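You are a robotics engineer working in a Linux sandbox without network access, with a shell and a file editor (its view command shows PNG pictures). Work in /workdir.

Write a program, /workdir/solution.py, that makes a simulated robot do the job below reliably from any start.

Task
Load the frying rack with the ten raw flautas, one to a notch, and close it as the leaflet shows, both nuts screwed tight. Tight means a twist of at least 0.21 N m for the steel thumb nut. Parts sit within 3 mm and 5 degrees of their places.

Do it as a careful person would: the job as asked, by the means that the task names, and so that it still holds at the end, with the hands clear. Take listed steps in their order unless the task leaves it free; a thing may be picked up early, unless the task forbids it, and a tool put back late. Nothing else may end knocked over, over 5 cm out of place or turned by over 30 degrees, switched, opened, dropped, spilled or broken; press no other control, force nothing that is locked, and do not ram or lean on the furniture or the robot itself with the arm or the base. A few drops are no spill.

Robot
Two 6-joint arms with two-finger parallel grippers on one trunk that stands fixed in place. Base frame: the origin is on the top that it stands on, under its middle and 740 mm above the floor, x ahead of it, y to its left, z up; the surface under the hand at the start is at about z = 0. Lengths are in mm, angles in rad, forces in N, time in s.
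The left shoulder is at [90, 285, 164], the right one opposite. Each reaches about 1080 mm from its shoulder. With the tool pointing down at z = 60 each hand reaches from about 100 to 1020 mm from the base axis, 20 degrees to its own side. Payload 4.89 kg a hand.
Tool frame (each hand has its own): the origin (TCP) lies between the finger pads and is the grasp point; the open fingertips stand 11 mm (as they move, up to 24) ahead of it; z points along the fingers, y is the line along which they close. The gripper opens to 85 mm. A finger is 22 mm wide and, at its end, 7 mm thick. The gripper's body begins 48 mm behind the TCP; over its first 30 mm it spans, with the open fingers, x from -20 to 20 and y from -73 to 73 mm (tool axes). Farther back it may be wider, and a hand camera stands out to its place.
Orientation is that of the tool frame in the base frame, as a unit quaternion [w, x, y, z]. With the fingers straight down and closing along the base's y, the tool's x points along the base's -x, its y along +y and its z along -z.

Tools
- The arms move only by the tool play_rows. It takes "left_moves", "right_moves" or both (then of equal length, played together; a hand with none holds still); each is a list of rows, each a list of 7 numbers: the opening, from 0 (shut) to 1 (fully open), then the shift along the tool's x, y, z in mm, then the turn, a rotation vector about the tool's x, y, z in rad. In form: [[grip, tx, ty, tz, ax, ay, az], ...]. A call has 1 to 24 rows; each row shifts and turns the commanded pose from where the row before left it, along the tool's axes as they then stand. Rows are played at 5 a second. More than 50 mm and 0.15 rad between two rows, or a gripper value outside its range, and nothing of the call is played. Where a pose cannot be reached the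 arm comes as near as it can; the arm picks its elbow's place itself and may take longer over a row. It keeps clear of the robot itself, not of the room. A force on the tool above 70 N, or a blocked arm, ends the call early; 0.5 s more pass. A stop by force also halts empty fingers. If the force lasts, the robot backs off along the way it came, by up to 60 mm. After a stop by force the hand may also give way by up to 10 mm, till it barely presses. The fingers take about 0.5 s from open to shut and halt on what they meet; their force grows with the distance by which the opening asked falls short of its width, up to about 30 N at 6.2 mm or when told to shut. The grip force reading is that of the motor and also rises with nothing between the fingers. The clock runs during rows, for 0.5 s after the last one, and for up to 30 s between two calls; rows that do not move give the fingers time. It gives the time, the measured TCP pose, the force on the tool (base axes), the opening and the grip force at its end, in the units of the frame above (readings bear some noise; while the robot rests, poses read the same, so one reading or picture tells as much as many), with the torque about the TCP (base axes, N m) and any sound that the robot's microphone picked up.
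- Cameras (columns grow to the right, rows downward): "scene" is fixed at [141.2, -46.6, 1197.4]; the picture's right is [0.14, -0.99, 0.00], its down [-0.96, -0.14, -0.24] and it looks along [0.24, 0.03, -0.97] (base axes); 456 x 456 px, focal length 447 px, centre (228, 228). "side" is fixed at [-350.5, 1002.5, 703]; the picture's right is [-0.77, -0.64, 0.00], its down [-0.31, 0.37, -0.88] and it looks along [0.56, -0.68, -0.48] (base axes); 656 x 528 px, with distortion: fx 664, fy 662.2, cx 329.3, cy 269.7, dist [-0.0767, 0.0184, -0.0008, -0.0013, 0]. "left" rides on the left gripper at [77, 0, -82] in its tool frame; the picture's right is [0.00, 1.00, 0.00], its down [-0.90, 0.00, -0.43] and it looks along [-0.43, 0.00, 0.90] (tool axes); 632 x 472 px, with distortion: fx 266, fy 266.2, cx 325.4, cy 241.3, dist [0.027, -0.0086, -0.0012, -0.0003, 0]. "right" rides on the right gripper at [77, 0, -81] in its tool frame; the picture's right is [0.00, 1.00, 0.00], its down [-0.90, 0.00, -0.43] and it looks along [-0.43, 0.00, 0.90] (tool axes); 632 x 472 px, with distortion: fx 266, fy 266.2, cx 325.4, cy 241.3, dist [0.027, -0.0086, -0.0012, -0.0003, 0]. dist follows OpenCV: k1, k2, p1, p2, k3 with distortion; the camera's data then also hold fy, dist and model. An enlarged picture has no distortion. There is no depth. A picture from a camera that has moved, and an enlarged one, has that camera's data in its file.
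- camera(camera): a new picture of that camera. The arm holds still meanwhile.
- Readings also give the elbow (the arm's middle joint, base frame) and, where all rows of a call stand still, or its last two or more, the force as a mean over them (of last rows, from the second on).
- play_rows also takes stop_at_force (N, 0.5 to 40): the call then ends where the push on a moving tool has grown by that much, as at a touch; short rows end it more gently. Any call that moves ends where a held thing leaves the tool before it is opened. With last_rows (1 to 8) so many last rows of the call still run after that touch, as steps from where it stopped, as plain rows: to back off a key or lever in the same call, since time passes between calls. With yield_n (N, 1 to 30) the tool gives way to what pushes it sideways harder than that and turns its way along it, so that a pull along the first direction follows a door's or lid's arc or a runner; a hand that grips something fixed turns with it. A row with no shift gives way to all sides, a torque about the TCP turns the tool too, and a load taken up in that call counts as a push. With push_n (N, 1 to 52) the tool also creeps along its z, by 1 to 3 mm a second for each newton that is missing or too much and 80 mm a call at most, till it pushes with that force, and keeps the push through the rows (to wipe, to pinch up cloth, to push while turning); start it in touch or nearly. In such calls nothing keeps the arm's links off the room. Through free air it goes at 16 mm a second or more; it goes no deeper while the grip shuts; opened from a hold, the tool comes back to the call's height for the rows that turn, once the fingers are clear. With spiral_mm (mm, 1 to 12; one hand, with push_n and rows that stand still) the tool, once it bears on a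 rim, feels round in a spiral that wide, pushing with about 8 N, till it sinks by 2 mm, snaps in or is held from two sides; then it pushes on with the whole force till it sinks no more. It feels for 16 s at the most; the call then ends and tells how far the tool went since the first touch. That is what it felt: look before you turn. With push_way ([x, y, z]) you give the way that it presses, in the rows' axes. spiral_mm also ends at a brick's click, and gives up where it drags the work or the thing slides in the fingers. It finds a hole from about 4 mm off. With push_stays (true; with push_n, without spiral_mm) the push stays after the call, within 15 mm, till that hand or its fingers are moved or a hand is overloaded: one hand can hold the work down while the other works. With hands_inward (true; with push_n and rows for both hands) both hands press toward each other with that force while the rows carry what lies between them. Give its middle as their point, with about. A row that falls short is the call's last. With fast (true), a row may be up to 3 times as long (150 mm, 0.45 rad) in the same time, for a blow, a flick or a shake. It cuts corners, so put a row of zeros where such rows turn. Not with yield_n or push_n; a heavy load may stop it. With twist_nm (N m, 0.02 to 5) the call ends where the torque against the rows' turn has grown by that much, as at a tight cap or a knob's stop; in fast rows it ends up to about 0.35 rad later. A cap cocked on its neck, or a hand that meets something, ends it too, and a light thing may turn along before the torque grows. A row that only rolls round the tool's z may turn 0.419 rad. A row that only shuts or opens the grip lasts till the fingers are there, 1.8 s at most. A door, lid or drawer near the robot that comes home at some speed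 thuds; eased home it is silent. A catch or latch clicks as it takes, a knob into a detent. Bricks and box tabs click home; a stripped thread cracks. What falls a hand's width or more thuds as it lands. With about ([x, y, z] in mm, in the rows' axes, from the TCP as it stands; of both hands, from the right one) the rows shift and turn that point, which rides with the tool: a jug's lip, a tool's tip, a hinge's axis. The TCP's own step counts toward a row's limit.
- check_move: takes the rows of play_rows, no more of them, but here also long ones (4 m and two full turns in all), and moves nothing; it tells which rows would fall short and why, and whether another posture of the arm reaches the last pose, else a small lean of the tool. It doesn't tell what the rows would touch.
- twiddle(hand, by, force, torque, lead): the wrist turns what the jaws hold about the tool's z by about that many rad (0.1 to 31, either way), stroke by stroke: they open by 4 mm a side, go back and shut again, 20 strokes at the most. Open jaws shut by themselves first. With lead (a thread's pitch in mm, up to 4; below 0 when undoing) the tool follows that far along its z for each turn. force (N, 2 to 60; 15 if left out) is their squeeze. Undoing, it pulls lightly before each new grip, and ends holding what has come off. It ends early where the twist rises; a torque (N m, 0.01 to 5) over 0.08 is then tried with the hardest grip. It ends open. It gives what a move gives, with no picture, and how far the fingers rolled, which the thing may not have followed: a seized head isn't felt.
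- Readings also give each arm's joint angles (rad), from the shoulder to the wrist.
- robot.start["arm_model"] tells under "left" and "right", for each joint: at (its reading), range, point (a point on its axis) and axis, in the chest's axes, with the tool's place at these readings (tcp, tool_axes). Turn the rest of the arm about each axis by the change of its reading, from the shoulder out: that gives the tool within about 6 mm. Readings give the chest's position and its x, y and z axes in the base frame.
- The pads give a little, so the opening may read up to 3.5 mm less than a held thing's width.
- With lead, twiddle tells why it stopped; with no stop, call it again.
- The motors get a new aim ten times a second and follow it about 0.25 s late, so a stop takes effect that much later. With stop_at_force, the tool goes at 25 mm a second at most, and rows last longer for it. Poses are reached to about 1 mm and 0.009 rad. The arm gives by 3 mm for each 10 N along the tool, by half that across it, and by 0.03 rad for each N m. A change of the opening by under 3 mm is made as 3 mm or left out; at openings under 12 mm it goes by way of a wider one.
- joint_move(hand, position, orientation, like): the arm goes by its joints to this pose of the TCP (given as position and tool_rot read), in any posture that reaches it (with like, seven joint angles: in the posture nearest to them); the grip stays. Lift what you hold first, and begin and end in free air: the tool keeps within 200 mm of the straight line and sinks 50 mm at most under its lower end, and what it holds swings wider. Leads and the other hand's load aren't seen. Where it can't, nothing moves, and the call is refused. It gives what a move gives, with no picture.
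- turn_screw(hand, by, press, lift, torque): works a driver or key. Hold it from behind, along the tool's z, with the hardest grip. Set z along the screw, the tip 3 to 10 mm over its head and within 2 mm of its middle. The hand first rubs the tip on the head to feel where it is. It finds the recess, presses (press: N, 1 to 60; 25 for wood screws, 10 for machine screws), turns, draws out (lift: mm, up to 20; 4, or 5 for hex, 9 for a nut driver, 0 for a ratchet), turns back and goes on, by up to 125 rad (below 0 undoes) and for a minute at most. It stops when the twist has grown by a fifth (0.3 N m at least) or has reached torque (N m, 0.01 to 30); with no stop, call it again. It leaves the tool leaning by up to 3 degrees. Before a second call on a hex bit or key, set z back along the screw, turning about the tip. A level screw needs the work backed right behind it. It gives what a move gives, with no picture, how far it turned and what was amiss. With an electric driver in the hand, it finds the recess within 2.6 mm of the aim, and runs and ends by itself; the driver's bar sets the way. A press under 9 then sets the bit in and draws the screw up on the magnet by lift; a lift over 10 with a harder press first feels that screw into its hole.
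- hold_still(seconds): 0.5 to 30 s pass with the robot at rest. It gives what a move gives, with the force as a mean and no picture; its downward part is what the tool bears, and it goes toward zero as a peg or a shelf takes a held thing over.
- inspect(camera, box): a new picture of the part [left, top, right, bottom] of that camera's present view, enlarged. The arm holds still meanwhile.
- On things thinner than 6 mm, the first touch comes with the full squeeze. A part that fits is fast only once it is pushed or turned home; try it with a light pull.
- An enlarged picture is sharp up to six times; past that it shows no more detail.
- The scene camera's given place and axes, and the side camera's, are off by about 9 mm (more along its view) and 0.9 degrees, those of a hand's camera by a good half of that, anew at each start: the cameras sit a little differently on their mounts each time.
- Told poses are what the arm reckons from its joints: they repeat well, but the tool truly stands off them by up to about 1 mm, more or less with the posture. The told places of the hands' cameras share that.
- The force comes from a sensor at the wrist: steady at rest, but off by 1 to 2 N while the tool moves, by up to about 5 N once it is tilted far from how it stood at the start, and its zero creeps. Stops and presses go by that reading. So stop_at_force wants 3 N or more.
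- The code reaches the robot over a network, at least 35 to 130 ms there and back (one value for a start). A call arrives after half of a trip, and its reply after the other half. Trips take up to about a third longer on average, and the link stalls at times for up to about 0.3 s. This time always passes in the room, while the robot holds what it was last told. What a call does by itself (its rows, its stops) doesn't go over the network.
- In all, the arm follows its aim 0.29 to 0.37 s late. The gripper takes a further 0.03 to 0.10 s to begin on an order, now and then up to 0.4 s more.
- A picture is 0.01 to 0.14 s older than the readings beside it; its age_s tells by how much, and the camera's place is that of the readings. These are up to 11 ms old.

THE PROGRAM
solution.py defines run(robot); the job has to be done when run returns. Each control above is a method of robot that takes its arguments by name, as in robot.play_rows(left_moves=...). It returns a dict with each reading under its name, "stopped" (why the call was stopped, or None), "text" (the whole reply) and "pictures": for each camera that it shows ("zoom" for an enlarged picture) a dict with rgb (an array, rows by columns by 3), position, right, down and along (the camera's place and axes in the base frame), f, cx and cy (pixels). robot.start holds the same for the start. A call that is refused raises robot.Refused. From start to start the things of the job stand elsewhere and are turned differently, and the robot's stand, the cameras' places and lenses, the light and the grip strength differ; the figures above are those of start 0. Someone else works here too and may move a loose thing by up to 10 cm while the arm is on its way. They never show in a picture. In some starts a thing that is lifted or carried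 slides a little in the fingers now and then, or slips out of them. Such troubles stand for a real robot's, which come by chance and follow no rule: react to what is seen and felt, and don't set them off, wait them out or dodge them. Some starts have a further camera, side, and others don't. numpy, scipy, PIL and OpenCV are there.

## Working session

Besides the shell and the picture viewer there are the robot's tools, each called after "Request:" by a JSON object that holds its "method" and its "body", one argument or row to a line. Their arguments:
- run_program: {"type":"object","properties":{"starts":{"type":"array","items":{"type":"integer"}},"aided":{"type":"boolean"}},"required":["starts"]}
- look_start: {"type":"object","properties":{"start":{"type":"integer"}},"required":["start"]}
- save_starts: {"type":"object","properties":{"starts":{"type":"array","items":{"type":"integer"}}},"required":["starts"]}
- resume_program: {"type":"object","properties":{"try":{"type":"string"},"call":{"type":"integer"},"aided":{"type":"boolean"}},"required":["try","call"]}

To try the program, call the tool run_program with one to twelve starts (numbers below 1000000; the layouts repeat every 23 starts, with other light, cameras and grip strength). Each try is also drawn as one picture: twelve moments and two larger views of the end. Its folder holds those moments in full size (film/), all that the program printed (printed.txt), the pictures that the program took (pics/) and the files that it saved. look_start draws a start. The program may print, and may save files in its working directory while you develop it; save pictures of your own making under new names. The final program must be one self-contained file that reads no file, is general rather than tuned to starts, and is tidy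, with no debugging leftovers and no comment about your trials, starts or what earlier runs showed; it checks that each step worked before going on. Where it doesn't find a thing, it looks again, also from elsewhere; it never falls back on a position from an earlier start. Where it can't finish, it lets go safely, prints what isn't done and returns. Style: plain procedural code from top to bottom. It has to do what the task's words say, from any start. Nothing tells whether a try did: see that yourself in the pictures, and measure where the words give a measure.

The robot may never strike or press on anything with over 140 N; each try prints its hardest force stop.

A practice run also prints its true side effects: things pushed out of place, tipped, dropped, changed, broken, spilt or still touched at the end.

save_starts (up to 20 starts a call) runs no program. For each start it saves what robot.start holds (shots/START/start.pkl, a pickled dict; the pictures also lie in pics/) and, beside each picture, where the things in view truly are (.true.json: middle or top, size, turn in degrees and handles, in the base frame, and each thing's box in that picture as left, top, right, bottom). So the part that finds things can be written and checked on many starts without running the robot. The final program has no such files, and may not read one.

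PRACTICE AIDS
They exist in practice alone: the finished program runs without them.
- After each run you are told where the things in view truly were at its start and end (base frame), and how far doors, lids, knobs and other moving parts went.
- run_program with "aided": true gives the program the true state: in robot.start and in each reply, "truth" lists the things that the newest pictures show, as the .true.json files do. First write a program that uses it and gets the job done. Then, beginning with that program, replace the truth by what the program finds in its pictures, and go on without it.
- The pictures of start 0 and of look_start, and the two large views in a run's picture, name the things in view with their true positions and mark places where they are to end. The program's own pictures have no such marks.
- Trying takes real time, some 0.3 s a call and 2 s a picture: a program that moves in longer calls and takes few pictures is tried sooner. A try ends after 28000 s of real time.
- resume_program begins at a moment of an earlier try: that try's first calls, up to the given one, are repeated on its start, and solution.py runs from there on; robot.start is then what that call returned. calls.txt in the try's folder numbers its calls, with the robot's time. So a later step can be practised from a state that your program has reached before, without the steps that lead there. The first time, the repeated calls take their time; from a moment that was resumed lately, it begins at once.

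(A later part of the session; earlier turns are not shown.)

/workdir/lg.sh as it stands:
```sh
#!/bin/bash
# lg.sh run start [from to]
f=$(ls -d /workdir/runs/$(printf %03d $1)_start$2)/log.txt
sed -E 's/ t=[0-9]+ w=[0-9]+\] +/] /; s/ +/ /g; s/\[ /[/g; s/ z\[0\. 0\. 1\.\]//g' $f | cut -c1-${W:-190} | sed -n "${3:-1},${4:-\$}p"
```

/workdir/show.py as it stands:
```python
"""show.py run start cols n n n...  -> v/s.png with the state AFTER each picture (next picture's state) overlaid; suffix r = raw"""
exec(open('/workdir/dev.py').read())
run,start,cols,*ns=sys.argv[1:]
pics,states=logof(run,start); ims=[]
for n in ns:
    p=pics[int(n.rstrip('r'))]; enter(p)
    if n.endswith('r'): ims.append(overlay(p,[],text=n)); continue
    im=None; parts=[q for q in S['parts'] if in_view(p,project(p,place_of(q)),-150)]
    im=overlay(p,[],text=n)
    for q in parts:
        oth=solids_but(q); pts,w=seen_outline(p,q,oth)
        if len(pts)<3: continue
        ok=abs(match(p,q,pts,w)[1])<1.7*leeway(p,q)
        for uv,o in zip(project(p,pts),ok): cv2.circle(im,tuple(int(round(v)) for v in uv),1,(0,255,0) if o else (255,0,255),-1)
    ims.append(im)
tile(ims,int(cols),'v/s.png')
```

Request:
{"method": "run_program", "body": {
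  "starts": [243,244,245,246,247,248,249,250,251,252,253,254]
}}

```text
start 243: the program ran to its end; ended at 1865 s after 896 calls; force stops 0; side effects: none; picture: runs/047_start243/film.png
truly, at the start (base frame, mm): rack base middle [322.0, -37.0, 59.0], turned -173.0 degrees; raw flauta middle [288.0, 325.0, 20.0], turned -92.0 degrees; raw flauta middle [286.0, 278.0, 20.0], turned -92.0 degrees; raw flauta middle [285.0, 231.0, 20.0], turned -92.0 degrees; raw flauta middle [283.0, 184.0, 20.0], turned -92.0 degrees; raw flauta middle [282.0, 137.0, 20.0], turned -92.0 degrees; dark spacer middle [195.0, -323.0, 15.0], turned -151.0 degrees; dark spacer middle [220.0, -175.0, 15.0], turned 152.0 degrees; raw flauta middle [438.0, 320.0, 20.0], turned -92.0 degrees; raw flauta middle [436.0, 273.0, 20.0], turned -92.0 degrees; raw flauta middle [435.0, 226.0, 20.0], turned -92.0 degrees; raw flauta middle [433.0, 179.0, 20.0], turned -92.0 degrees; raw flauta middle [432.0, 132.0, 20.0], turned -92.0 degrees; dark spacer middle [238.0, -361.0, 23.0], turned -90.0 degrees; dark spacer middle [184.0, -408.0, 15.0], turned -24.0 degrees; notched tier middle [315.0, -395.0, 31.0], turned -90.0 degrees
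truly, at the end (base frame, mm): rack base middle [321.0, -37.0, 59.0], turned -173.0 degrees; raw flauta middle [240.0, -47.0, 26.0], turned -173.0 degrees; raw flauta middle [401.0, -26.0, 26.0], turned -173.0 degrees; raw flauta middle [360.0, -32.0, 26.0], turned -173.0 degrees; raw flauta middle [321.0, -36.0, 64.0], turned -173.0 degrees; raw flauta middle [361.0, -32.0, 64.0], turned -173.0 degrees; dark spacer middle [201.0, -52.0, 67.0], turned -144.0 degrees; dark spacer middle [200.0, -52.0, 29.0], turned 168.0 degrees; raw flauta middle [402.0, -27.0, 64.0], turned -173.0 degrees; raw flauta middle [239.0, -47.0, 64.0], turned -173.0 degrees; raw flauta middle [280.0, -41.0, 64.0], turned -173.0 degrees; raw flauta middle [281.0, -43.0, 26.0], turned -174.0 degrees; raw flauta middle [321.0, -37.0, 26.0], turned -173.0 degrees; dark spacer middle [442.0, -23.0, 29.0], turned -53.0 degrees; dark spacer middle [442.0, -23.0, 67.0], turned 14.0 degrees; notched tier middle [322.0, -37.0, 54.0], turned 7.0 degrees
Trying again: the flauta isn't where it was
Trying again: the flauta left the fingers
The rack is loaded and closed, and both nuts are tight.

start 244: the program ran to its end; ended at 1537 s after 800 calls; force stops 0; side effects: none; picture: runs/047_start244/film.png
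truly, at the start (base frame, mm): rack base middle [372.0, 153.0, 59.0], turned 4.0 degrees; raw flauta middle [272.0, 468.0, 20.0], turned -88.0 degrees; raw flauta middle [273.0, 421.0, 20.0], turned -88.0 degrees; raw flauta middle [275.0, 374.0, 20.0], turned -88.0 degrees; raw flauta middle [277.0, 327.0, 20.0], turned -88.0 degrees; raw flauta middle [278.0, 280.0, 20.0], turned -88.0 degrees; dark spacer middle [225.0, -62.0, 10.0], turned 5.0 degrees; dark spacer middle [280.0, 20.0, 15.0], turned 106.0 degrees; raw flauta middle [422.0, 473.0, 20.0], turned -88.0 degrees; raw flauta middle [423.0, 426.0, 20.0], turned -88.0 degrees; raw flauta middle [425.0, 379.0, 20.0], turned -88.0 degrees; raw flauta middle [427.0, 332.0, 20.0], turned -88.0 degrees; raw flauta middle [428.0, 285.0, 20.0], turned -88.0 degrees; dark spacer middle [143.0, -231.0, 15.0], turned -164.0 degrees; dark spacer middle [167.0, -310.0, 15.0], turned 39.0 degrees; notched tier middle [315.0, -245.0, 31.0], turned -90.0 degrees
truly, at the end (base frame, mm): rack base middle [372.0, 152.0, 59.0], turned 5.0 degrees; raw flauta middle [291.0, 146.0, 26.0], turned -175.0 degrees; raw flauta middle [331.0, 148.0, 26.0], turned -175.0 degrees; raw flauta middle [370.0, 153.0, 26.0], turned -175.0 degrees; raw flauta middle [452.0, 158.0, 26.0], turned -176.0 degrees; raw flauta middle [412.0, 155.0, 26.0], turned -175.0 degrees; dark spacer middle [250.0, 142.0, 29.0], turned 130.0 degrees; raw flauta middle [291.0, 146.0, 64.0], turned -175.0 degrees; raw flauta middle [411.0, 156.0, 64.0], turned -175.0 degrees; raw flauta middle [452.0, 159.0, 64.0], turned -175.0 degrees; raw flauta middle [371.0, 152.0, 64.0], turned -175.0 degrees; raw flauta middle [332.0, 149.0, 64.0], turned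 -175.0 degrees; notched tier middle [372.0, 152.0, 55.0], turned -175.0 degrees; cover grid middle [372.0, 152.0, 86.0], turned 5.0 degrees; rack handle middle [373.0, 152.0, 132.0], turned -175.0 degrees; steel thumb nut middle [250.0, 142.0, 105.0], turned 130.0 degrees
Trying again: the spacer isn't where it was
The rack is loaded and closed, and both nuts are tight.

start 245: the program ran to its end; ended at 1098 s after 692 calls; force stops 0; side effects: none; picture: runs/047_start245/film.png
truly, at the start (base frame, mm): rack base middle [348.0, 20.0, 59.0], turned 15.0 degrees; raw flauta middle [278.0, 492.0, 20.0], turned -90.0 degrees; raw flauta middle [279.0, 445.0, 20.0], turned -90.0 degrees; raw flauta middle [279.0, 398.0, 20.0], turned -90.0 degrees; raw flauta middle [279.0, 351.0, 20.0], turned -90.0 degrees; raw flauta middle [279.0, 304.0, 20.0], turned -90.0 degrees; dark spacer middle [238.0, -113.0, 23.0], turned -90.0 degrees; dark spacer middle [184.0, -169.0, 10.0], turned 84.0 degrees; raw flauta middle [428.0, 493.0, 20.0], turned -90.0 degrees; raw flauta middle [429.0, 446.0, 20.0], turned -90.0 degrees; raw flauta middle [429.0, 399.0, 20.0], turned -90.0 degrees; raw flauta middle [429.0, 352.0, 20.0], turned -90.0 degrees; raw flauta middle [429.0, 305.0, 20.0], turned -90.0 degrees; dark spacer middle [52.0, -179.0, 15.0], turned -167.0 degrees; dark spacer middle [205.0, -221.0, 15.0], turned -121.0 degrees; notched tier middle [315.0, -245.0, 31.0], turned -90.0 degrees
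truly, at the end (base frame, mm): rack base middle [348.0, 20.0, 59.0], turned 15.0 degrees; raw flauta middle [309.0, 10.0, 26.0], turned -164.0 degrees; raw flauta middle [270.0, -1.0, 26.0], turned -165.0 degrees; raw flauta middle [348.0, 20.0, 26.0], turned -164.0 degrees; raw flauta middle [389.0, 31.0, 26.0], turned -164.0 degrees; raw flauta middle [427.0, 41.0, 26.0], turned -165.0 degrees; dark spacer middle [465.0, 52.0, 29.0], turned -80.0 degrees; dark spacer middle [231.0, -12.0, 67.0], turned -37.0 degrees; raw flauta middle [270.0, 0.0, 64.0], turned -165.0 degrees; raw flauta middle [388.0, 31.0, 64.0], turned -165.0 degrees; raw flauta middle [427.0, 42.0, 64.0], turned -165.0 degrees; raw flauta middle [350.0, 19.0, 64.0], turned -164.0 degrees; raw flauta middle [309.0, 10.0, 64.0], turned -165.0 degrees; dark spacer middle [23.0, -109.0, 15.0], turned -155.0 degrees; dark spacer middle [231.0, -12.0, 29.0], turned -91.0 degrees; notched tier middle [348.0, 20.0, 55.0], turned -165.0 degrees
Trying again: the fingers missed the spacer
Trying again: the spacer isn't where it was
Trying again: the fingers had no room round a spacer
Trying again: the fingers had no room round a spacer
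Trying again: the fingers had no room round a spacer
Trying again: the fingers had no room round a spacer
Trying again: the fingers had no room round a spacer
Trying again: the fingers had no room round a spacer
Trying again: the fingers had no room round a spacer
Trying again: the fingers had no room round a spacer
Trying again: the fingers had no room round a spacer
Stopped, as no spacer is to be found within reach. Not yet in place: spacer, grid, handle, nut, nut.

start 246: the program ran to its end; ended at 1388 s after 732 calls; force stops 0; side effects: none; picture: runs/047_start246/film.png
truly, at the start (base frame, mm): rack base middle [383.0, -25.0, 59.0], turned -95.0 degrees; raw flauta middle [284.0, 373.0, 20.0], turned -88.0 degrees; raw flauta middle [285.0, 326.0, 20.0], turned -88.0 degrees; raw flauta middle [286.0, 279.0, 20.0], turned -88.0 degrees; raw flauta middle [287.0, 232.0, 20.0], turned -88.0 degrees; raw flauta middle [289.0, 185.0, 20.0], turned -88.0 degrees; dark spacer middle [252.0, -82.0, 15.0], turned -58.0 degrees; dark spacer middle [216.0, -154.0, 15.0], turned -50.0 degrees; raw flauta middle [434.0, 377.0, 20.0], turned -88.0 degrees; raw flauta middle [435.0, 330.0, 20.0], turned -88.0 degrees; raw flauta middle [436.0, 283.0, 20.0], turned -88.0 degrees; raw flauta middle [437.0, 236.0, 20.0], turned -88.0 degrees; raw flauta middle [439.0, 189.0, 20.0], turned -88.0 degrees; dark spacer middle [148.0, -375.0, 15.0], turned -13.0 degrees; dark spacer middle [220.0, -359.0, 23.0], turned -150.0 degrees; notched tier middle [315.0, -345.0, 31.0], turned -90.0 degrees
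truly, at the end (base frame, mm): rack base middle [382.0, -25.0, 59.0], turned -95.0 degrees; raw flauta middle [380.0, -65.0, 26.0], turned -95.0 degrees; raw flauta middle [383.0, -25.0, 26.0], turned -95.0 degrees; raw flauta middle [387.0, 16.0, 26.0], turned -95.0 degrees; raw flauta middle [389.0, 57.0, 26.0], turned -95.0 degrees; raw flauta middle [375.0, -105.0, 26.0], turned -95.0 degrees; dark spacer middle [393.0, 96.0, 29.0], turned -72.0 degrees; dark spacer middle [371.0, -146.0, 29.0], turned -57.0 degrees; raw flauta middle [378.0, -66.0, 64.0], turned -95.0 degrees; raw flauta middle [376.0, -106.0, 64.0], turned -95.0 degrees; raw flauta middle [389.0, 57.0, 64.0], turned -95.0 degrees; raw flauta middle [386.0, 15.0, 64.0], turned -95.0 degrees; raw flauta middle [383.0, -26.0, 64.0], turned -95.0 degrees; dark spacer middle [392.0, 97.0, 67.0], turned 17.0 degrees; dark spacer middle [371.0, -146.0, 67.0], turned -116.0 degrees; notched tier middle [383.0, -25.0, 54.0], turned 85.0 degrees
Trying again: the spacer isn't where it was
Trying again: the flauta left the fingers
Trying again: the arm can't get where it was sent
Trying again: the handle left the fingers
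The rack is loaded and closed, and both nuts are tight.

start 247: the program ran to its end; ended at 1448 s after 698 calls; force stops 0; side effects: none; picture: runs/047_start247/film.png
truly, at the start (base frame, mm): rack base middle [314.0, 28.0, 59.0], turned 165.0 degrees; raw flauta middle [291.0, 477.0, 20.0], turned -92.0 degrees; raw flauta middle [289.0, 430.0, 20.0], turned -92.0 degrees; raw flauta middle [287.0, 383.0, 20.0], turned -92.0 degrees; raw flauta middle [286.0, 336.0, 20.0], turned -92.0 degrees; raw flauta middle [284.0, 289.0, 20.0], turned -92.0 degrees; dark spacer middle [238.0, -113.0, 23.0], turned -90.0 degrees; dark spacer middle [173.0, -148.0, 15.0], turned 9.0 degrees; raw flauta middle [441.0, 472.0, 20.0], turned -92.0 degrees; raw flauta middle [439.0, 425.0, 20.0], turned -92.0 degrees; raw flauta middle [437.0, 378.0, 20.0], turned -92.0 degrees; raw flauta middle [436.0, 331.0, 20.0], turned -92.0 degrees; raw flauta middle [434.0, 284.0, 20.0], turned -92.0 degrees; dark spacer middle [178.0, -294.0, 15.0], turned -110.0 degrees; dark spacer middle [194.0, -210.0, 15.0], turned -32.0 degrees; notched tier middle [315.0, -245.0, 31.0], turned -90.0 degrees
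truly, at the end (base frame, mm): rack base middle [314.0, 28.0, 59.0], turned 165.0 degrees; raw flauta middle [391.0, 7.0, 26.0], turned 165.0 degrees; raw flauta middle [274.0, 38.0, 26.0], turned 166.0 degrees; raw flauta middle [235.0, 48.0, 26.0], turned 166.0 degrees; raw flauta middle [353.0, 17.0, 26.0], turned 166.0 degrees; raw flauta middle [314.0, 28.0, 26.0], turned 166.0 degrees; dark spacer middle [196.0, 59.0, 67.0], turned -75.0 degrees; dark spacer middle [431.0, -3.0, 29.0], turned 2.0 degrees; raw flauta middle [235.0, 49.0, 64.0], turned 166.0 degrees; raw flauta middle [274.0, 39.0, 64.0], turned 166.0 degrees; raw flauta middle [393.0, 7.0, 64.0], turned 166.0 degrees; raw flauta middle [314.0, 28.0, 64.0], turned 166.0 degrees; raw flauta middle [353.0, 19.0, 64.0], turned 166.0 degrees; dark spacer middle [432.0, -3.0, 67.0], turned -109.0 degrees; dark spacer middle [195.0, 58.0, 29.0], turned -5.0 degrees; notched tier middle [314.0, 28.0, 54.0], turned 166.0 degrees
The rack is loaded and closed, and both nuts are tight.

start 248: the program ran to its end; ended at 1412 s after 730 calls; force stops 0; side effects: none; picture: runs/047_start248/film.png
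truly, at the start (base frame, mm): rack base middle [392.0, 67.0, 59.0], turned -94.0 degrees; raw flauta middle [294.0, 472.0, 20.0], turned -92.0 degrees; raw flauta middle [292.0, 425.0, 20.0], turned -92.0 degrees; raw flauta middle [291.0, 378.0, 20.0], turned -92.0 degrees; raw flauta middle [289.0, 331.0, 20.0], turned -92.0 degrees; raw flauta middle [288.0, 284.0, 20.0], turned -92.0 degrees; dark spacer middle [207.0, -31.0, 15.0], turned -15.0 degrees; dark spacer middle [204.0, 22.0, 15.0], turned 154.0 degrees; raw flauta middle [444.0, 467.0, 20.0], turned -92.0 degrees; raw flauta middle [442.0, 420.0, 20.0], turned -92.0 degrees; raw flauta middle [441.0, 373.0, 20.0], turned -92.0 degrees; raw flauta middle [439.0, 326.0, 20.0], turned -92.0 degrees; raw flauta middle [438.0, 279.0, 20.0], turned -92.0 degrees; dark spacer middle [140.0, -317.0, 15.0], turned -164.0 degrees; dark spacer middle [157.0, -214.0, 15.0], turned -75.0 degrees; notched tier middle [320.0, -257.0, 31.0], turned -91.0 degrees
truly, at the end (base frame, mm): rack base middle [392.0, 67.0, 59.0], turned -94.0 degrees; raw flauta middle [386.0, -14.0, 26.0], turned -94.0 degrees; raw flauta middle [391.0, 68.0, 26.0], turned -94.0 degrees; raw flauta middle [388.0, 27.0, 26.0], turned -94.0 degrees; raw flauta middle [395.0, 107.0, 26.0], turned -94.0 degrees; raw flauta middle [398.0, 149.0, 26.0], turned -94.0 degrees; dark spacer middle [383.0, -54.0, 29.0], turned -39.0 degrees; raw flauta middle [395.0, 109.0, 64.0], turned -94.0 degrees; raw flauta middle [397.0, 148.0, 64.0], turned -94.0 degrees; raw flauta middle [391.0, 68.0, 64.0], turned -94.0 degrees; raw flauta middle [389.0, 26.0, 64.0], turned -94.0 degrees; raw flauta middle [385.0, -14.0, 64.0], turned -95.0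 degrees; dark spacer middle [401.0, 189.0, 67.0], turned -160.0 degrees; dark spacer middle [383.0, -54.0, 67.0], turned -73.0 degrees; notched tier middle [392.0, 68.0, 54.0], turned -94.0 degrees; cover grid middle [391.0, 68.0, 86.0], turned -94.0 degrees
The rack is loaded and closed, and both nuts are tight.

start 249: the program ran to its end; ended at 1449 s after 698 calls; force stops 0; side effects: none; picture: runs/047_start249/film.png
truly, at the start (base frame, mm): rack base middle [331.0, 81.0, 59.0], turned -121.0 degrees; raw flauta middle [287.0, 474.0, 20.0], turned -90.0 degrees; raw flauta middle [287.0, 427.0, 20.0], turned -90.0 degrees; raw flauta middle [287.0, 380.0, 20.0], turned -90.0 degrees; raw flauta middle [287.0, 333.0, 20.0], turned -90.0 degrees; raw flauta middle [287.0, 286.0, 20.0], turned -90.0 degrees; dark spacer middle [185.0, -109.0, 10.0], turned -90.0 degrees; dark spacer middle [238.0, -162.0, 23.0], turned -90.0 degrees; raw flauta middle [437.0, 474.0, 20.0], turned -90.0 degrees; raw flauta middle [437.0, 427.0, 20.0], turned -90.0 degrees; raw flauta middle [437.0, 380.0, 20.0], turned -90.0 degrees; raw flauta middle [437.0, 333.0, 20.0], turned -90.0 degrees; raw flauta middle [437.0, 286.0, 20.0], turned -90.0 degrees; dark spacer middle [111.0, -208.0, 15.0], turned 61.0 degrees; dark spacer middle [141.0, -300.0, 15.0], turned 26.0 degrees; notched tier middle [315.0, -245.0, 31.0], turned -90.0 degrees
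truly, at the end (base frame, mm): rack base middle [331.0, 81.0, 59.0], turned -121.0 degrees; raw flauta middle [290.0, 11.0, 26.0], turned -121.0 degrees; raw flauta middle [331.0, 81.0, 26.0], turned -121.0 degrees; raw flauta middle [352.0, 115.0, 26.0], turned -121.0 degrees; raw flauta middle [372.0, 150.0, 26.0], turned -121.0 degrees; raw flauta middle [288.0, 12.0, 64.0], turned -121.0 degrees; dark spacer middle [394.0, 186.0, 67.0], turned 141.0 degrees; dark spacer middle [268.0, -24.0, 29.0], turned -64.0 degrees; raw flauta middle [310.0, 46.0, 26.0], turned -121.0 degrees; raw flauta middle [352.0, 116.0, 64.0], turned -121.0 degrees; raw flauta middle [373.0, 151.0, 64.0], turned -121.0 degrees; raw flauta middle [331.0, 82.0, 64.0], turned -121.0 degrees; raw flauta middle [309.0, 47.0, 64.0], turned -121.0 degrees; dark spacer middle [393.0, 186.0, 29.0], turned 70.0 degrees; dark spacer middle [267.0, -24.0, 67.0], turned 21.0 degrees; notched tier middle [331.0, 82.0, 54.0], turned -121.0 degrees
The rack is loaded and closed, and both nuts are tight.

start 250: the program ran to its end; ended at 1575 s after 831 calls; force stops 0; side effects: none; picture: runs/047_start250/film.png
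truly, at the start (base frame, mm): rack base middle [304.0, 137.0, 59.0], turned 4.0 degrees; raw flauta middle [278.0, 480.0, 20.0], turned -91.0 degrees; raw flauta middle [277.0, 433.0, 20.0], turned -91.0 degrees; raw flauta middle [276.0, 386.0, 20.0], turned -91.0 degrees; raw flauta middle [275.0, 339.0, 20.0], turned -91.0 degrees; raw flauta middle [274.0, 292.0, 20.0], turned -91.0 degrees; dark spacer middle [257.0, 27.0, 15.0], turned -4.0 degrees; dark spacer middle [298.0, -30.0, 15.0], turned -17.0 degrees; raw flauta middle [428.0, 477.0, 20.0], turned -91.0 degrees; raw flauta middle [427.0, 430.0, 20.0], turned -91.0 degrees; raw flauta middle [426.0, 383.0, 20.0], turned -91.0 degrees; raw flauta middle [425.0, 336.0, 20.0], turned -91.0 degrees; raw flauta middle [424.0, 289.0, 20.0], turned -91.0 degrees; dark spacer middle [139.0, -259.0, 15.0], turned -156.0 degrees; dark spacer middle [238.0, -203.0, 23.0], turned 117.0 degrees; notched tier middle [315.0, -245.0, 31.0], turned -90.0 degrees
truly, at the end (base frame, mm): rack base middle [304.0, 136.0, 59.0], turned 4.0 degrees; raw flauta middle [264.0, 133.0, 26.0], turned -176.0 degrees; raw flauta middle [223.0, 131.0, 26.0], turned -176.0 degrees; raw flauta middle [304.0, 137.0, 26.0], turned -176.0 degrees; raw flauta middle [345.0, 138.0, 26.0], turned -176.0 degrees; raw flauta middle [384.0, 140.0, 26.0], turned -176.0 degrees; dark spacer middle [182.0, 129.0, 67.0], turned -30.0 degrees; dark spacer middle [426.0, 145.0, 29.0], turned -18.0 degrees; raw flauta middle [385.0, 143.0, 64.0], turned -176.0 degrees; raw flauta middle [346.0, 139.0, 64.0], turned -176.0 degrees; raw flauta middle [264.0, 134.0, 64.0], turned -176.0 degrees; raw flauta middle [304.0, 137.0, 64.0], turned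 -176.0 degrees; raw flauta middle [223.0, 133.0, 64.0], turned -176.0 degrees; dark spacer middle [426.0, 144.0, 67.0], turned -153.0 degrees; dark spacer middle [182.0, 128.0, 29.0], turned 174.0 degrees; notched tier middle [304.0, 137.0, 54.0], turned -176.0 degrees
Trying again: the nut left the fingers
Trying again: the nut left the fingers
The rack is loaded and closed, and both nuts are tight.

start 251: the program ran to its end; ended at 1352 s after 729 calls; force stops 0; side effects: none; picture: runs/047_start251/film.png
truly, at the start (base frame, mm): rack base middle [347.0, 22.0, 59.0], turned -163.0 degrees; raw flauta middle [281.0, 389.0, 20.0], turned -90.0 degrees; raw flauta middle [281.0, 342.0, 20.0], turned -90.0 degrees; raw flauta middle [281.0, 295.0, 20.0], turned -90.0 degrees; raw flauta middle [281.0, 248.0, 20.0], turned -90.0 degrees; raw flauta middle [281.0, 201.0, 20.0], turned -90.0 degrees; dark spacer middle [343.0, -154.0, 15.0], turned -2.0 degrees; dark spacer middle [204.0, -242.0, 15.0], turned 20.0 degrees; raw flauta middle [431.0, 389.0, 20.0], turned -90.0 degrees; raw flauta middle [431.0, 342.0, 20.0], turned -90.0 degrees; raw flauta middle [431.0, 295.0, 20.0], turned -90.0 degrees; raw flauta middle [431.0, 248.0, 20.0], turned -90.0 degrees; raw flauta middle [431.0, 201.0, 20.0], turned -90.0 degrees; dark spacer middle [238.0, -311.0, 23.0], turned -90.0 degrees; dark spacer middle [197.0, -437.0, 15.0], turned -89.0 degrees; notched tier middle [315.0, -345.0, 31.0], turned -90.0 degrees
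truly, at the end (base frame, mm): rack base middle [347.0, 22.0, 59.0], turned -163.0 degrees; raw flauta middle [270.0, -3.0, 26.0], turned -162.0 degrees; raw flauta middle [308.0, 10.0, 26.0], turned -163.0 degrees; raw flauta middle [385.0, 35.0, 26.0], turned -163.0 degrees; raw flauta middle [424.0, 46.0, 26.0], turned -163.0 degrees; raw flauta middle [347.0, 23.0, 26.0], turned -163.0 degrees; dark spacer middle [231.0, -14.0, 67.0], turned 71.0 degrees; raw flauta middle [270.0, -2.0, 64.0], turned -162.0 degrees; raw flauta middle [308.0, 10.0, 64.0], turned -162.0 degrees; raw flauta middle [349.0, 23.0, 64.0], turned -162.0 degrees; raw flauta middle [386.0, 35.0, 64.0], turned -162.0 degrees; raw flauta middle [425.0, 47.0, 64.0], turned -162.0 degrees; dark spacer middle [463.0, 59.0, 29.0], turned -58.0 degrees; dark spacer middle [463.0, 59.0, 67.0], turned -33.0 degrees; notched tier middle [348.0, 22.0, 55.0], turned 18.0 degrees; cover grid middle [348.0, 22.0, 86.0], turned 18.0 degrees
Trying again: the flauta isn't where it was
The rack is loaded and closed, and both nuts are tight.

start 252: the program ran to its end; ended at 1612 s after 870 calls; force stops 0; side effects: none; picture: runs/047_start252/film.png
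truly, at the start (base frame, mm): rack base middle [338.0, 85.0, 59.0], turned 116.0 degrees; raw flauta middle [287.0, 474.0, 20.0], turned -90.0 degrees; raw flauta middle [287.0, 427.0, 20.0], turned -90.0 degrees; raw flauta middle [287.0, 380.0, 20.0], turned -90.0 degrees; raw flauta middle [287.0, 333.0, 20.0], turned -90.0 degrees; raw flauta middle [287.0, 286.0, 20.0], turned -90.0 degrees; dark spacer middle [191.0, 28.0, 15.0], turned 98.0 degrees; dark spacer middle [180.0, -112.0, 15.0], turned -7.0 degrees; raw flauta middle [437.0, 474.0, 20.0], turned -90.0 degrees; raw flauta middle [437.0, 427.0, 20.0], turned -90.0 degrees; raw flauta middle [437.0, 380.0, 20.0], turned -90.0 degrees; raw flauta middle [437.0, 333.0, 20.0], turned -90.0 degrees; raw flauta middle [437.0, 286.0, 20.0], turned -90.0 degrees; dark spacer middle [180.0, -220.0, 15.0], turned -33.0 degrees; dark spacer middle [225.0, -219.0, 23.0], turned -10.0 degrees; notched tier middle [315.0, -245.0, 31.0], turned -90.0 degrees
truly, at the end (base frame, mm): rack base middle [337.0, 84.0, 59.0], turned 116.0 degrees; raw flauta middle [300.0, 157.0, 64.0], turned -64.0 degrees; raw flauta middle [372.0, 12.0, 26.0], turned -64.0 degrees; raw flauta middle [318.0, 121.0, 64.0], turned -64.0 degrees; raw flauta middle [355.0, 48.0, 26.0], turned -64.0 degrees; raw flauta middle [337.0, 84.0, 26.0], turned -64.0 degrees; dark spacer middle [390.0, -26.0, 67.0], turned 93.0 degrees; dark spacer middle [390.0, -26.0, 29.0], turned -21.0 degrees; raw flauta middle [355.0, 48.0, 64.0], turned -64.0 degrees; raw flauta middle [337.0, 84.0, 64.0], turned -64.0 degrees; raw flauta middle [320.0, 121.0, 26.0], turned -64.0 degrees; raw flauta middle [372.0, 12.0, 64.0], turned -64.0 degrees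; raw flauta middle [302.0, 158.0, 26.0], turned -64.0 degrees; dark spacer middle [283.0, 194.0, 67.0], turned 7.0 degrees; dark spacer middle [284.0, 195.0, 29.0], turned 36.0 degrees; notched tier middle [337.0, 85.0, 54.0], turned -64.0 degrees
Trying again: the flauta left the fingers
Trying again: the flauta isn't where it was
Trying again: the flauta left the fingers
Trying again: the spacer left the fingers
Trying again: the nut left the fingers
The rack is loaded and closed, and both nuts are tight.

start 253: the program ran to its end; ended at 1450 s after 734 calls; force stops 0; side effects: none; picture: runs/047_start253/film.png
truly, at the start (base frame, mm): rack base middle [321.0, -19.0, 59.0], turned 122.0 degrees; raw flauta middle [276.0, 389.0, 20.0], turned -89.0 degrees; raw flauta middle [277.0, 342.0, 20.0], turned -89.0 degrees; raw flauta middle [278.0, 295.0, 20.0], turned -89.0 degrees; raw flauta middle [279.0, 248.0, 20.0], turned -89.0 degrees; raw flauta middle [280.0, 201.0, 20.0], turned -89.0 degrees; dark spacer middle [184.0, -269.0, 15.0], turned -94.0 degrees; dark spacer middle [190.0, -226.0, 15.0], turned -153.0 degrees; raw flauta middle [426.0, 392.0, 20.0], turned -89.0 degrees; raw flauta middle [427.0, 345.0, 20.0], turned -89.0 degrees; raw flauta middle [428.0, 298.0, 20.0], turned -89.0 degrees; raw flauta middle [429.0, 251.0, 20.0], turned -89.0 degrees; raw flauta middle [430.0, 204.0, 20.0], turned -89.0 degrees; dark spacer middle [238.0, -311.0, 23.0], turned -90.0 degrees; dark spacer middle [186.0, -356.0, 10.0], turned -92.0 degrees; notched tier middle [315.0, -345.0, 31.0], turned -90.0 degrees
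truly, at the end (base frame, mm): rack base middle [320.0, -20.0, 59.0], turned 122.0 degrees; raw flauta middle [361.0, -89.0, 26.0], turned -58.0 degrees; raw flauta middle [320.0, -19.0, 26.0], turned -58.0 degrees; raw flauta middle [298.0, 16.0, 26.0], turned -58.0 degrees; raw flauta middle [278.0, 50.0, 26.0], turned -58.0 degrees; raw flauta middle [341.0, -54.0, 26.0], turned -59.0 degrees; dark spacer middle [384.0, -124.0, 29.0], turned -144.0 degrees; dark spacer middle [256.0, 83.0, 67.0], turned -119.0 degrees; raw flauta middle [363.0, -89.0, 64.0], turned -58.0 degrees; raw flauta middle [320.0, -20.0, 64.0], turned -59.0 degrees; raw flauta middle [341.0, -54.0, 64.0], turned -58.0 degrees; raw flauta middle [278.0, 49.0, 64.0], turned -59.0 degrees; raw flauta middle [299.0, 15.0, 64.0], turned -58.0 degrees; dark spacer middle [255.0, 84.0, 29.0], turned -42.0 degrees; dark spacer middle [383.0, -124.0, 67.0], turned -157.0 degrees; notched tier middle [320.0, -20.0, 54.0], turned 121.0 degrees
Trying again: the flauta isn't where it was
The rack is loaded and closed, and both nuts are tight.

start 254: the program ran to its end; ended at 608 s after 351 calls; force stops 0; side effects: none; picture: runs/047_start254/film.png
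truly, at the start (base frame, mm): rack base middle [327.0, -8.0, 59.0], turned -174.0 degrees; raw flauta middle [295.0, 392.0, 20.0], turned -91.0 degrees; raw flauta middle [294.0, 345.0, 20.0], turned -91.0 degrees; raw flauta middle [293.0, 298.0, 20.0], turned -91.0 degrees; raw flauta middle [292.0, 251.0, 20.0], turned -91.0 degrees; raw flauta middle [291.0, 204.0, 20.0], turned -91.0 degrees; dark spacer middle [223.0, -166.0, 10.0], turned -174.0 degrees; dark spacer middle [350.0, -132.0, 15.0], turned -37.0 degrees; raw flauta middle [445.0, 389.0, 20.0], turned -91.0 degrees; raw flauta middle [444.0, 342.0, 20.0], turned -91.0 degrees; raw flauta middle [443.0, 295.0, 20.0], turned -91.0 degrees; raw flauta middle [442.0, 248.0, 20.0], turned -91.0 degrees; raw flauta middle [441.0, 201.0, 20.0], turned -91.0 degrees; dark spacer middle [176.0, -302.0, 15.0], turned 50.0 degrees; dark spacer middle [195.0, -345.0, 10.0], turned 88.0 degrees; notched tier middle [315.0, -345.0, 31.0], turned -90.0 degrees
truly, at the end (base frame, mm): rack base middle [327.0, -8.0, 59.0], turned -174.0 degrees; raw flauta middle [247.0, -15.0, 26.0], turned -174.0 degrees; raw flauta middle [326.0, -7.0, 26.0], turned -174.0 degrees; raw flauta middle [407.0, -1.0, 26.0], turned -174.0 degrees; raw flauta middle [292.0, 251.0, 20.0], turned -91.0 degrees; raw flauta middle [367.0, -3.0, 26.0], turned -174.0 degrees; dark spacer middle [223.0, -166.0, 10.0], turned -174.0 degrees; dark spacer middle [205.0, -20.0, 29.0], turned -16.0 degrees; raw flauta middle [288.0, -12.0, 26.0], turned -174.0 degrees; raw flauta middle [444.0, 342.0, 20.0], turned -91.0 degrees; raw flauta middle [443.0, 295.0, 20.0], turned -91.0 degrees; raw flauta middle [442.0, 248.0, 20.0],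 turned -91.0 degrees; raw flauta middle [441.0, 201.0, 20.0], turned -91.0 degrees; dark spacer middle [448.0, 4.0, 29.0], turned 51.0 degrees; dark spacer middle [195.0, -345.0, 10.0], turned 88.0 degrees; notched tier middle [330.0, -42.0, 82.0], turned 6.0 degrees
Trying again: the tier left the fingers
Trying again: the rack isn't where it was
Stopped, as the rack isn't to be found. Not yet in place: flauta, flauta, flauta, flauta, flauta, spacer, spacer, grid, handle, nut, nut.
```

```bash
cd /workdir; n=$(./lg.sh 47 245 | grep -n "back_off" | head -1 | cut -d: -f1); W=200 ./lg.sh 47 245 $((n-16)) $((n+75)) | sed -E 's/ M\[[^]]*\]//; s/ err\[[^]]*\]//' | grep -v travel
```

```text
[472] sits -> True flauta L0.84 [-0.72 0.37 -0.7 ]
[472] sits -> True flauta L0.76 [-0.97 1.72 -0.85]
[472] sits -> True flauta L0.84 [1.38 1.8 -0.46]
[472] sits -> True flauta L0.75 [-0.74 -0.18 -0.54]
[472] sits -> True flauta L0.81 [0.52 0.9 -0.02]
[472] ==== FILL spacer [-122. 0. 66.5]
[475] set_opening -> 38 None at [429.9 -479.4 329.7] F[0.2 0.4 0.4] w38.4 g0.0
[476] choose_grip -> right [spacer[51.1 -178.8 13.5] yaw0.1 L0.90, T[51.1 -178.8 40.3] yaw1.05 lean[0. -0.], 22]
[480] refit -> True [pic101] spacer[51.8 -178.3 13.8] yaw0.1 L0.92
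[481] feel -> False at [51.4 -177.9 85.7] F[-0.5 0.3 0.8] w38.4 g0.0
[482] refit -> True [pic101, pic102] spacer[51.8 -178.5 14.7] yaw0.2 L0.84
[484] feel -> False at [51.3 -178.5 42.1] F[0. 0. 0.5] w38.4 g0.0
[485] set_opening -> 0 None at [51.3 -178.5 42.1] F[-0.1 0.1 0.5] w0.0 g25.9
[486] set_opening -> 38.0 None at [51.3 -178.5 42. ] F[-0.1 0. 0.4] w38.1 g0.1
[486] back_off
[488] ==== FILL spacer [-122. 0. 66.5]
[489] choose_grip -> right [spacer[51.8 -178.5 14.7] yaw0.2 L0.84, T[51.8 -178.5 41.5] yaw1.05 lean[0. -0.], 22]
[492] refit -> False [pic103] spacer[51.8 -178.5 14.7] yaw0.2 L0.84
[492] forget spacer[51.8 -178.5 14.7] yaw0.2 L0.84
[492] back_off
[494] ==== FILL spacer [-122. 0. 66.5]
[498] look_at -> pic104 [90. -178.48 0. ]
[498] candidates -> spacer 0: [22. -109. 15.]0.90 [-56. -158. 11.]0.54 [17. -104. 11.]0.45 [26. -105. 11.]0.38 [34. -13. 11.]0.34 [36. -6. 11.]0.34
[502] look_at -> pic105 [22.49 -109.04 14.93]
[502] candidates -> spacer 0.9259142823986206: [22. -109. 14.]0.94 [12. -113. 10.]0.44 [25. -114. 10.]0.42
[502] candidates -> spacer 30.925914282398622: [22. -109. 14.]0.94
[502] note spacer[22.5 -109. 14.9] yaw0.0 L0.90 -> True ['spacer[24.3 -109.5 16.4] yaw-0.0 z[-0.08 0.03 1. ] L0.61', 'spacer[23.3 -108.1 15.8] yaw-0.1 z[-0.03 -0.07 1. ] L0.75']
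[503] choose_grip -> right [spacer[184. -168.9 9.9] yaw-5.2 z[1. -0.09 0. ] L0.79, T[195.5 -169.9 27.7] yaw3.05 lean[0.06 0.66], 22]
[507] refit -> True [pic106] spacer[183.2 -168.9 9.5] yaw-5.7 z[0.99 -0.1 0. ] L0.91
[508] feel -> False at [221.4 -172.6 62. ] F[1.4 -0.7 1.2] w38.1 g0.1
[509] refit -> True [pic106, pic107] spacer[183.6 -169.1 9.8] yaw-5.8 z[0.99 -0.1 0. ] L0.85
[511] feel -> False at [194.2 -170.4 27.3] F[1.4 -0.5 0.8] w38.1 g0.1
[512] set_opening -> 0 None at [194.3 -170.4 27.4] F[1.2 -0.8 1.7] w20.4 g35.8
[514] choose_seat -> [F[-122. 0. 66.5], 12]
[514] put_in F[-122. 0. 66.5] 12
[518] follow_rack -> pic108 base[347.6 20.6 0.5] yaw15. L0.82
[518] look_in_hand -> True pic108 [2.16 0.11 20.4 ] rot[787. 0. -617.] kept 0.88 slid 0.89 [2.24 0.11 20.32]
[519] feel -> False at [245. -2.5 153.1] F[1.2 -0.8 -0.8] w20.4 g35.4
[520] follow_rack -> pic109 base[347.7 20.4 0.5] yaw15. L0.92
[520] look_in_hand -> True pic109 [2.1 0.17 20.32] rot[788. 0. -616.] kept 0.88 slid 0.88 [2.1 0.17 20.32]
[522] feel -> False at [244.8 -3.6 141.3] F[1.5 -0.7 -0.2] w20.4 g35.8
[523] feel -> False at [245. -3.2 137.4] F[1.4 -0.8 -0.5] w20.4 g36.1
[524] feel -> False at [245. -3.5 118.6] F[1.3 -0.6 -0.8] w20.4 g36.0
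[525] feel -> False at [245.5 -3.2 114.4] F[1.4 -0.7 -0.6] w20.4 g35.8
[526] feel -> False at [245.3 -3. 110.9] F[1.3 -0.8 -0.4] w20.4 g36.0
[527] feel -> False at [245.3 -3.2 90. ] F[1.1 -0.6 -0.7] w20.4 g35.4
[527] slide_down -> height 12.1
[528] set_opening -> 30 None at [245.4 -3.2 90. ] F[1.5 -0.5 0. ] w29.6 g0.1
[529] ==== FILL spacer [122. 0. 66.5]
[530] follow_rack -> pic110 base[348.1 20.1 0.5] yaw15. L0.95
[530] sits -> True spacer L0.84 [-0.05 -0.08 -0.33]
[530] ==== FILL spacer [122. 0. 66.5]
[532] choose_grip -> left None
[532] drag spacer[22.1 -109. 14.4] yaw0.2 L0.89
[532] forget spacer[22.1 -109. 14.4] yaw0.2 L0.89
[533] set_opening -> 0 None at [431.1 -479.2 330.6] F[-0.5 0.3 0.6] w0.0 g29.3
[534] set_opening -> 0 None at [430. 480.7 329.6] F[0.2 0.4 -0.7] w0.0 g27.2
[534] back_off
[534] ==== FILL spacer [122. 0. 66.5]
[539] look_at -> pic111 [90. -109.04 0. ]
[539] candidates -> spacer 0: [23. -109. 15.]0.96 [-55. -188. 11.]0.57 [262. -60. 26.]0.49 [77. -295. 11.]0.49 [262. -60. 26.]0.48 [-55. -160. 11.]0.47 [15. -110. 10.]0.43 [26. -111. 11.]0.41 [92. -26
[541] look_at -> None [23.19 -109.14 14.75]
[547] look_at -> pic112 [23.19 -109.14 14.75]
[547] candidates -> spacer 0.7546118752289388: [22. -109. 14.]0.85 [16. -105. 11.]0.34
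[547] candidates -> spacer 30.75461187522894: [22. -109. 14.]0.85
[547] note spacer[23.2 -109.1 14.8] yaw0.1 L0.96 -> True ['spacer[24.5 -109.5 14.8] yaw-0.1 z[-0.09 0.03 1. ] L0.53', 'spacer[22.8 -108.9 14.5] yaw0.5 z[0. -0.01 1. ] L0.84']
[549] choose_grip -> left None
[549] drag spacer[22.8 -109. 14.5] yaw0.2 L0.84
[549] forget spacer[22.8 -109. 14.5] yaw0.2 L0.84
[550] set_opening -> 0 None at [431.2 -479.2 330.5] F[-0.4 0.4 0.6] w0.0 g29.3
[551] set_opening -> 0 None at [429.2 480.8 329.1] F[-0.3 1.5 -0.6] w0.0 g27.9
[551] back_off
[551] ==== FILL spacer [122. 0. 66.5]
[556] look_at -> pic113 [90. -108.97 0. ]
[556] candidates -> spacer 0: [23. -109. 15.]0.96 [-55. -188. 11.]0.57 [94. -266. 10.]0.48 [-55. -160. 11.]0.48 [265. -66. 26.]0.45 [261. -60. 30.]0.45 [14. -109. 11.]0.40 [37. -2. 12.]0.34
[558] look_at -> None [23.02 -109.06 14.61]
[564] look_at -> pic114 [23.02 -109.06 14.61]
[564] candidates -> spacer 0.6054599096549182: [22. -109. 14.]0.81 [16. -105. 11.]0.31
[564] candidates -> spacer 30.60545990965492: [23. -109. 14.]0.81
```

```bash
cd /workdir && n=$(./lg.sh 47 254 | grep -n "back_off" | head -1 | cut -d: -f1); W=200 ./lg.sh 47 254 $((n-14)) $((n+70)) | sed -E 's/ M\[[^]]*\]//; s/ err\[[^]]*\]//' | grep -v travel; n=$(./lg.sh 47 246 | grep -n "FellShort" | head -1 | cut -d: -f1);  W=200 ./lg.sh 47 246 $((n-10)) $((n+10)) | sed -E 's/ M\[[^]]*\]//; s/ err\[[^]]*\]//'
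```

```text
[271] sits -> True spacer L0.81 [-0.5 0.12 -1.21]
[271] ==== FILL tier [0. 0. 43.5]
[272] choose_grip -> right [tier[315.5 -344.3 20.1] yaw90.1 L0.78, T[315.5 -344.3 41.1] yaw-1.57 lean[-0. -0.], 14]
[275] refit -> True [pic58] tier[314.9 -344.3 20.1] yaw90.1 L0.74
[276] feel -> False at [315.6 -344.9 85.6] F[-0.5 0.5 0.1] w30.8 g0.1
[277] refit -> True [pic58, pic59] tier[315.3 -344.4 20.1] yaw90.1 L0.66
[279] feel -> False at [316. -345. 40.5] F[-0.4 -0.1 0.1] w30.8 g0.1
[280] set_opening -> 0 None at [315.9 -345. 40.5] F[-1.1 -0.6 1.2] w14.1 g39.5
[282] choose_seat -> [F[0. 0. 43.5], 0]
[282] put_in F[0. 0. 43.5] 0
[284] STOP stopped in row 22 (right hand): the held thing left the tool; the commanded pose is now the measured one [327.2 -7.5 177.8] [-0.2 -0.2 0.7]
[284] put_in raised Setback the tier left the fingers
[284] back_off
[286] ==== FILL flauta [-81. 0. 63.5]
[287] follow_rack raised Setback the rack isn't where it was
[287] back_off
[287] ==== FILL flauta [-81. 0. 63.5]
[287] find_rack
[291] look_at -> pic61 [326.97 -7.83 0. ]
[291] candidates -> base 0: [257. 17. -3.]0.26 [260. 17. -2.]0.26 [309. -13. 0.]0.21 [327. -6. 1.]0.21 [338. -10. 1.]0.20
[295] look_at -> pic62 [480. -137.83 0. ]
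[295] candidates -> base 0: [291. -21. 5.]0.28 [330. -17. -1.]0.27 [344. -13. -11.]0.25 [279. -21. -7.]0.22
[299] look_at -> pic63 [480. 122.17 0. ]
[299] candidates -> base 0: 
[303] look_at -> pic64 [326.97 -267.83 0. ]
[303] candidates -> base 0: [420. -344. -19.]0.46 [420. -344. -19.]0.46 [420. -372. -18.]0.39 [419. -336. -8.]0.32 [418. -308. -6.]0.28 [420. -400. -11.]0.23
[309] look_at -> pic65 [326.97 252.17 0. ]
[309] candidates -> base 0: [289. 58. -2.]0.21
[313] look_at -> pic66 [100.77 -137.83 0. ]
[313] candidates -> base 0: [249. 11. -2.]0.34 [235. 16. -4.]0.29 [221. 8. 5.]0.25 [297. -33. -4.]0.20
[317] look_at -> pic67 [100.77 122.17 0. ]
[317] candidates -> base 0: [111. 123. -0.]0.29
[321] look_at -> pic68 [326.97 -7.83 0. ]
[321] candidates -> base 0: [326. -8. 5.]0.32 [356. -17. 0.]0.27 [328. -19. -3.]0.26 [358. -16. -6.]0.23 [319. -20. -4.]0.21
[325] look_at -> pic69 [480. -137.83 0. ]
[325] candidates -> base 0: [327. 6. 3.]0.28 [424. -322. -4.]0.26 [425. -321. -0.]0.25 [323. 8. 3.]0.21
[329] look_at -> pic70 [480. 122.17 0. ]
[329] candidates -> base 0: 
[335] look_at -> pic71 [326.97 -267.83 0. ]
[335] candidates -> base 0: [419. -335. -14.]0.49 [420. -343. -16.]0.44 [419. -327. -1.]0.35 [468. -327. -2.]0.28 [419. -361. -12.]0.20
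[341] look_at -> pic72 [326.97 252.17 0. ]
[341] candidates -> base 0: 
[345] look_at -> pic73 [100.77 -137.83 0. ]
[345] candidates -> base 0: [302. -16. -5.]0.25 [277. -16. -1.]0.22 [284. -13. -5.]0.22 [287. -17. 1.]0.22 [261. -18. 1.]0.21
[349] look_at -> pic74 [100.77 122.17 0. ]
[349] candidates -> base 0: [116. 122. -0.]0.28 [161. 23. 2.]0.26 [122. 23. 2.]0.25 [-17. 3. 0.]0.21
[349] find_rack raised GiveUp the rack isn't to be found
[349] back_off
[351] END base[327. -7.8 1.4] yaw5.9 L0.00 
[351] END handle[493.2 -343.7 8.7] yaw90.1 L0.84 
[351] END grid[420.7 -344.6 18.8] yaw90.1 L0.83 
[351] END tier[327. -7.8 44.9] yaw-174.1 L0.66 seated
[351] END tray[364.6 -344.2 0. ] yaw0.1 L0.69 
[351] END spacer[448.3 4.8 29.9] yaw35.9 L0.87 seated
[351] END nut[227.9 -463.4 22.3] yaw-0.0 L0.82 
[351] END nut[238.1 -413.8 22.6] yaw-0.0 L0.79 
[351] END spacer[194.8 -344.3 9.5] yaw-2.3 z[1. -0.04 0. ] L0.75 
[351] END spacer[223.1 -165.4 11.9] yaw95.8 z[-0.1 0.99 0. ] L0.64 
[351] END spacer[205.6 -20.5 29.9] yaw50.9 L0.94 seated
[351] END flauta[292.9 251.1 21.2] yaw-0.6 z[-0. 0. 1.] L0.85 
[351] END flauta[367.2 -3.6 26.9] yaw-84.1 L0.89 seated
[351] END flauta[246.4 -16.2 26.9] yaw-84.1 L0.76 seated
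[351] END flauta[440.9 201.5 18.9] yaw-0.9 z[0. -0. 1.] L0.81 
[351] END flauta[327. -7.8 26.9] yaw-84.1 L0.77 seated
[351] END flauta[286.7 -12. 26.9] yaw-84.1 L0.76 seated
[482] ==== FILL spacer [122. 0. 66.5]
[483] follow_rack -> pic97 base[384.1 -24.6 1. ] yaw84. L0.85
[483] sits -> True spacer L0.85 [0.28 -0.03 -1.33]
[483] ==== FILL spacer [122. 0. 66.5]
[484] set_opening -> 38 None at [377.4 -142. 193.4] F[-1.3 -0.5 0.9] w37.4 g0.0
[495] choose_grip -> right [spacer[148.2 -374.5 14.5] yaw0.0 L0.77, T[164.4 -365.2 32.3] yaw0.52 lean[-0.45 0.78], 22]
[497] travel -> T[252.6 -314.3 113.1] yaw0.52 lean[-0.45 0.78]
[498] refit -> True [pic98] spacer[148.5 -374.7 14.6] yaw0.0 L0.92
[499] feel -> False at [195.1 -347.3 61.1] F[-1.5 -0.1 2.9] w37.4 g0.2
[500] refit -> True [pic98, pic99] spacer[149. -374.4 15.4] yaw0.1 L0.87
[502] feel raised FellShort the arm can't get where it was sent
[502] back_off
[504] ==== FILL spacer [122. 0. 66.5]
[509] choose_grip -> right [spacer[149. -374.4 15.4] yaw0.1 L0.87, T[163.8 -370.5 36.6] yaw0.26 lean[-0.18 0.68], 22]
[511] travel -> T[244.7 -348.8 136. ] yaw0.26 lean[-0.18 0.68]
[512] refit -> True [pic100] spacer[148.6 -374.7 15.2] yaw0.1 L0.87
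[513] feel -> False at [192.1 -362.2 71. ] F[-1.9 -1. 2. ] w37.4 g0.0
[514] refit -> True [pic100, pic101] spacer[148.8 -374.5 15.7] yaw0.2 L0.85
[516] feel -> False at [163.5 -369.9 36.6] F[-1.2 -0.8 2. ] w37.4 g0.1
[517] set_opening -> 0 None at [163.5 -369.8 36.7] F[-1.2 -0.7 2.7] w20.5 g41.7
[519] choose_seat -> [F[122. 0. 66.5], 0]
```

```bash
cd /workdir && python3 show.py 47 245 3 101r 102r 103r 104r 105r 112r; cp v/s.png v/s2.png; python3 show.py 47 254 3 60r 61r 68r
```

```text
(no output)
```

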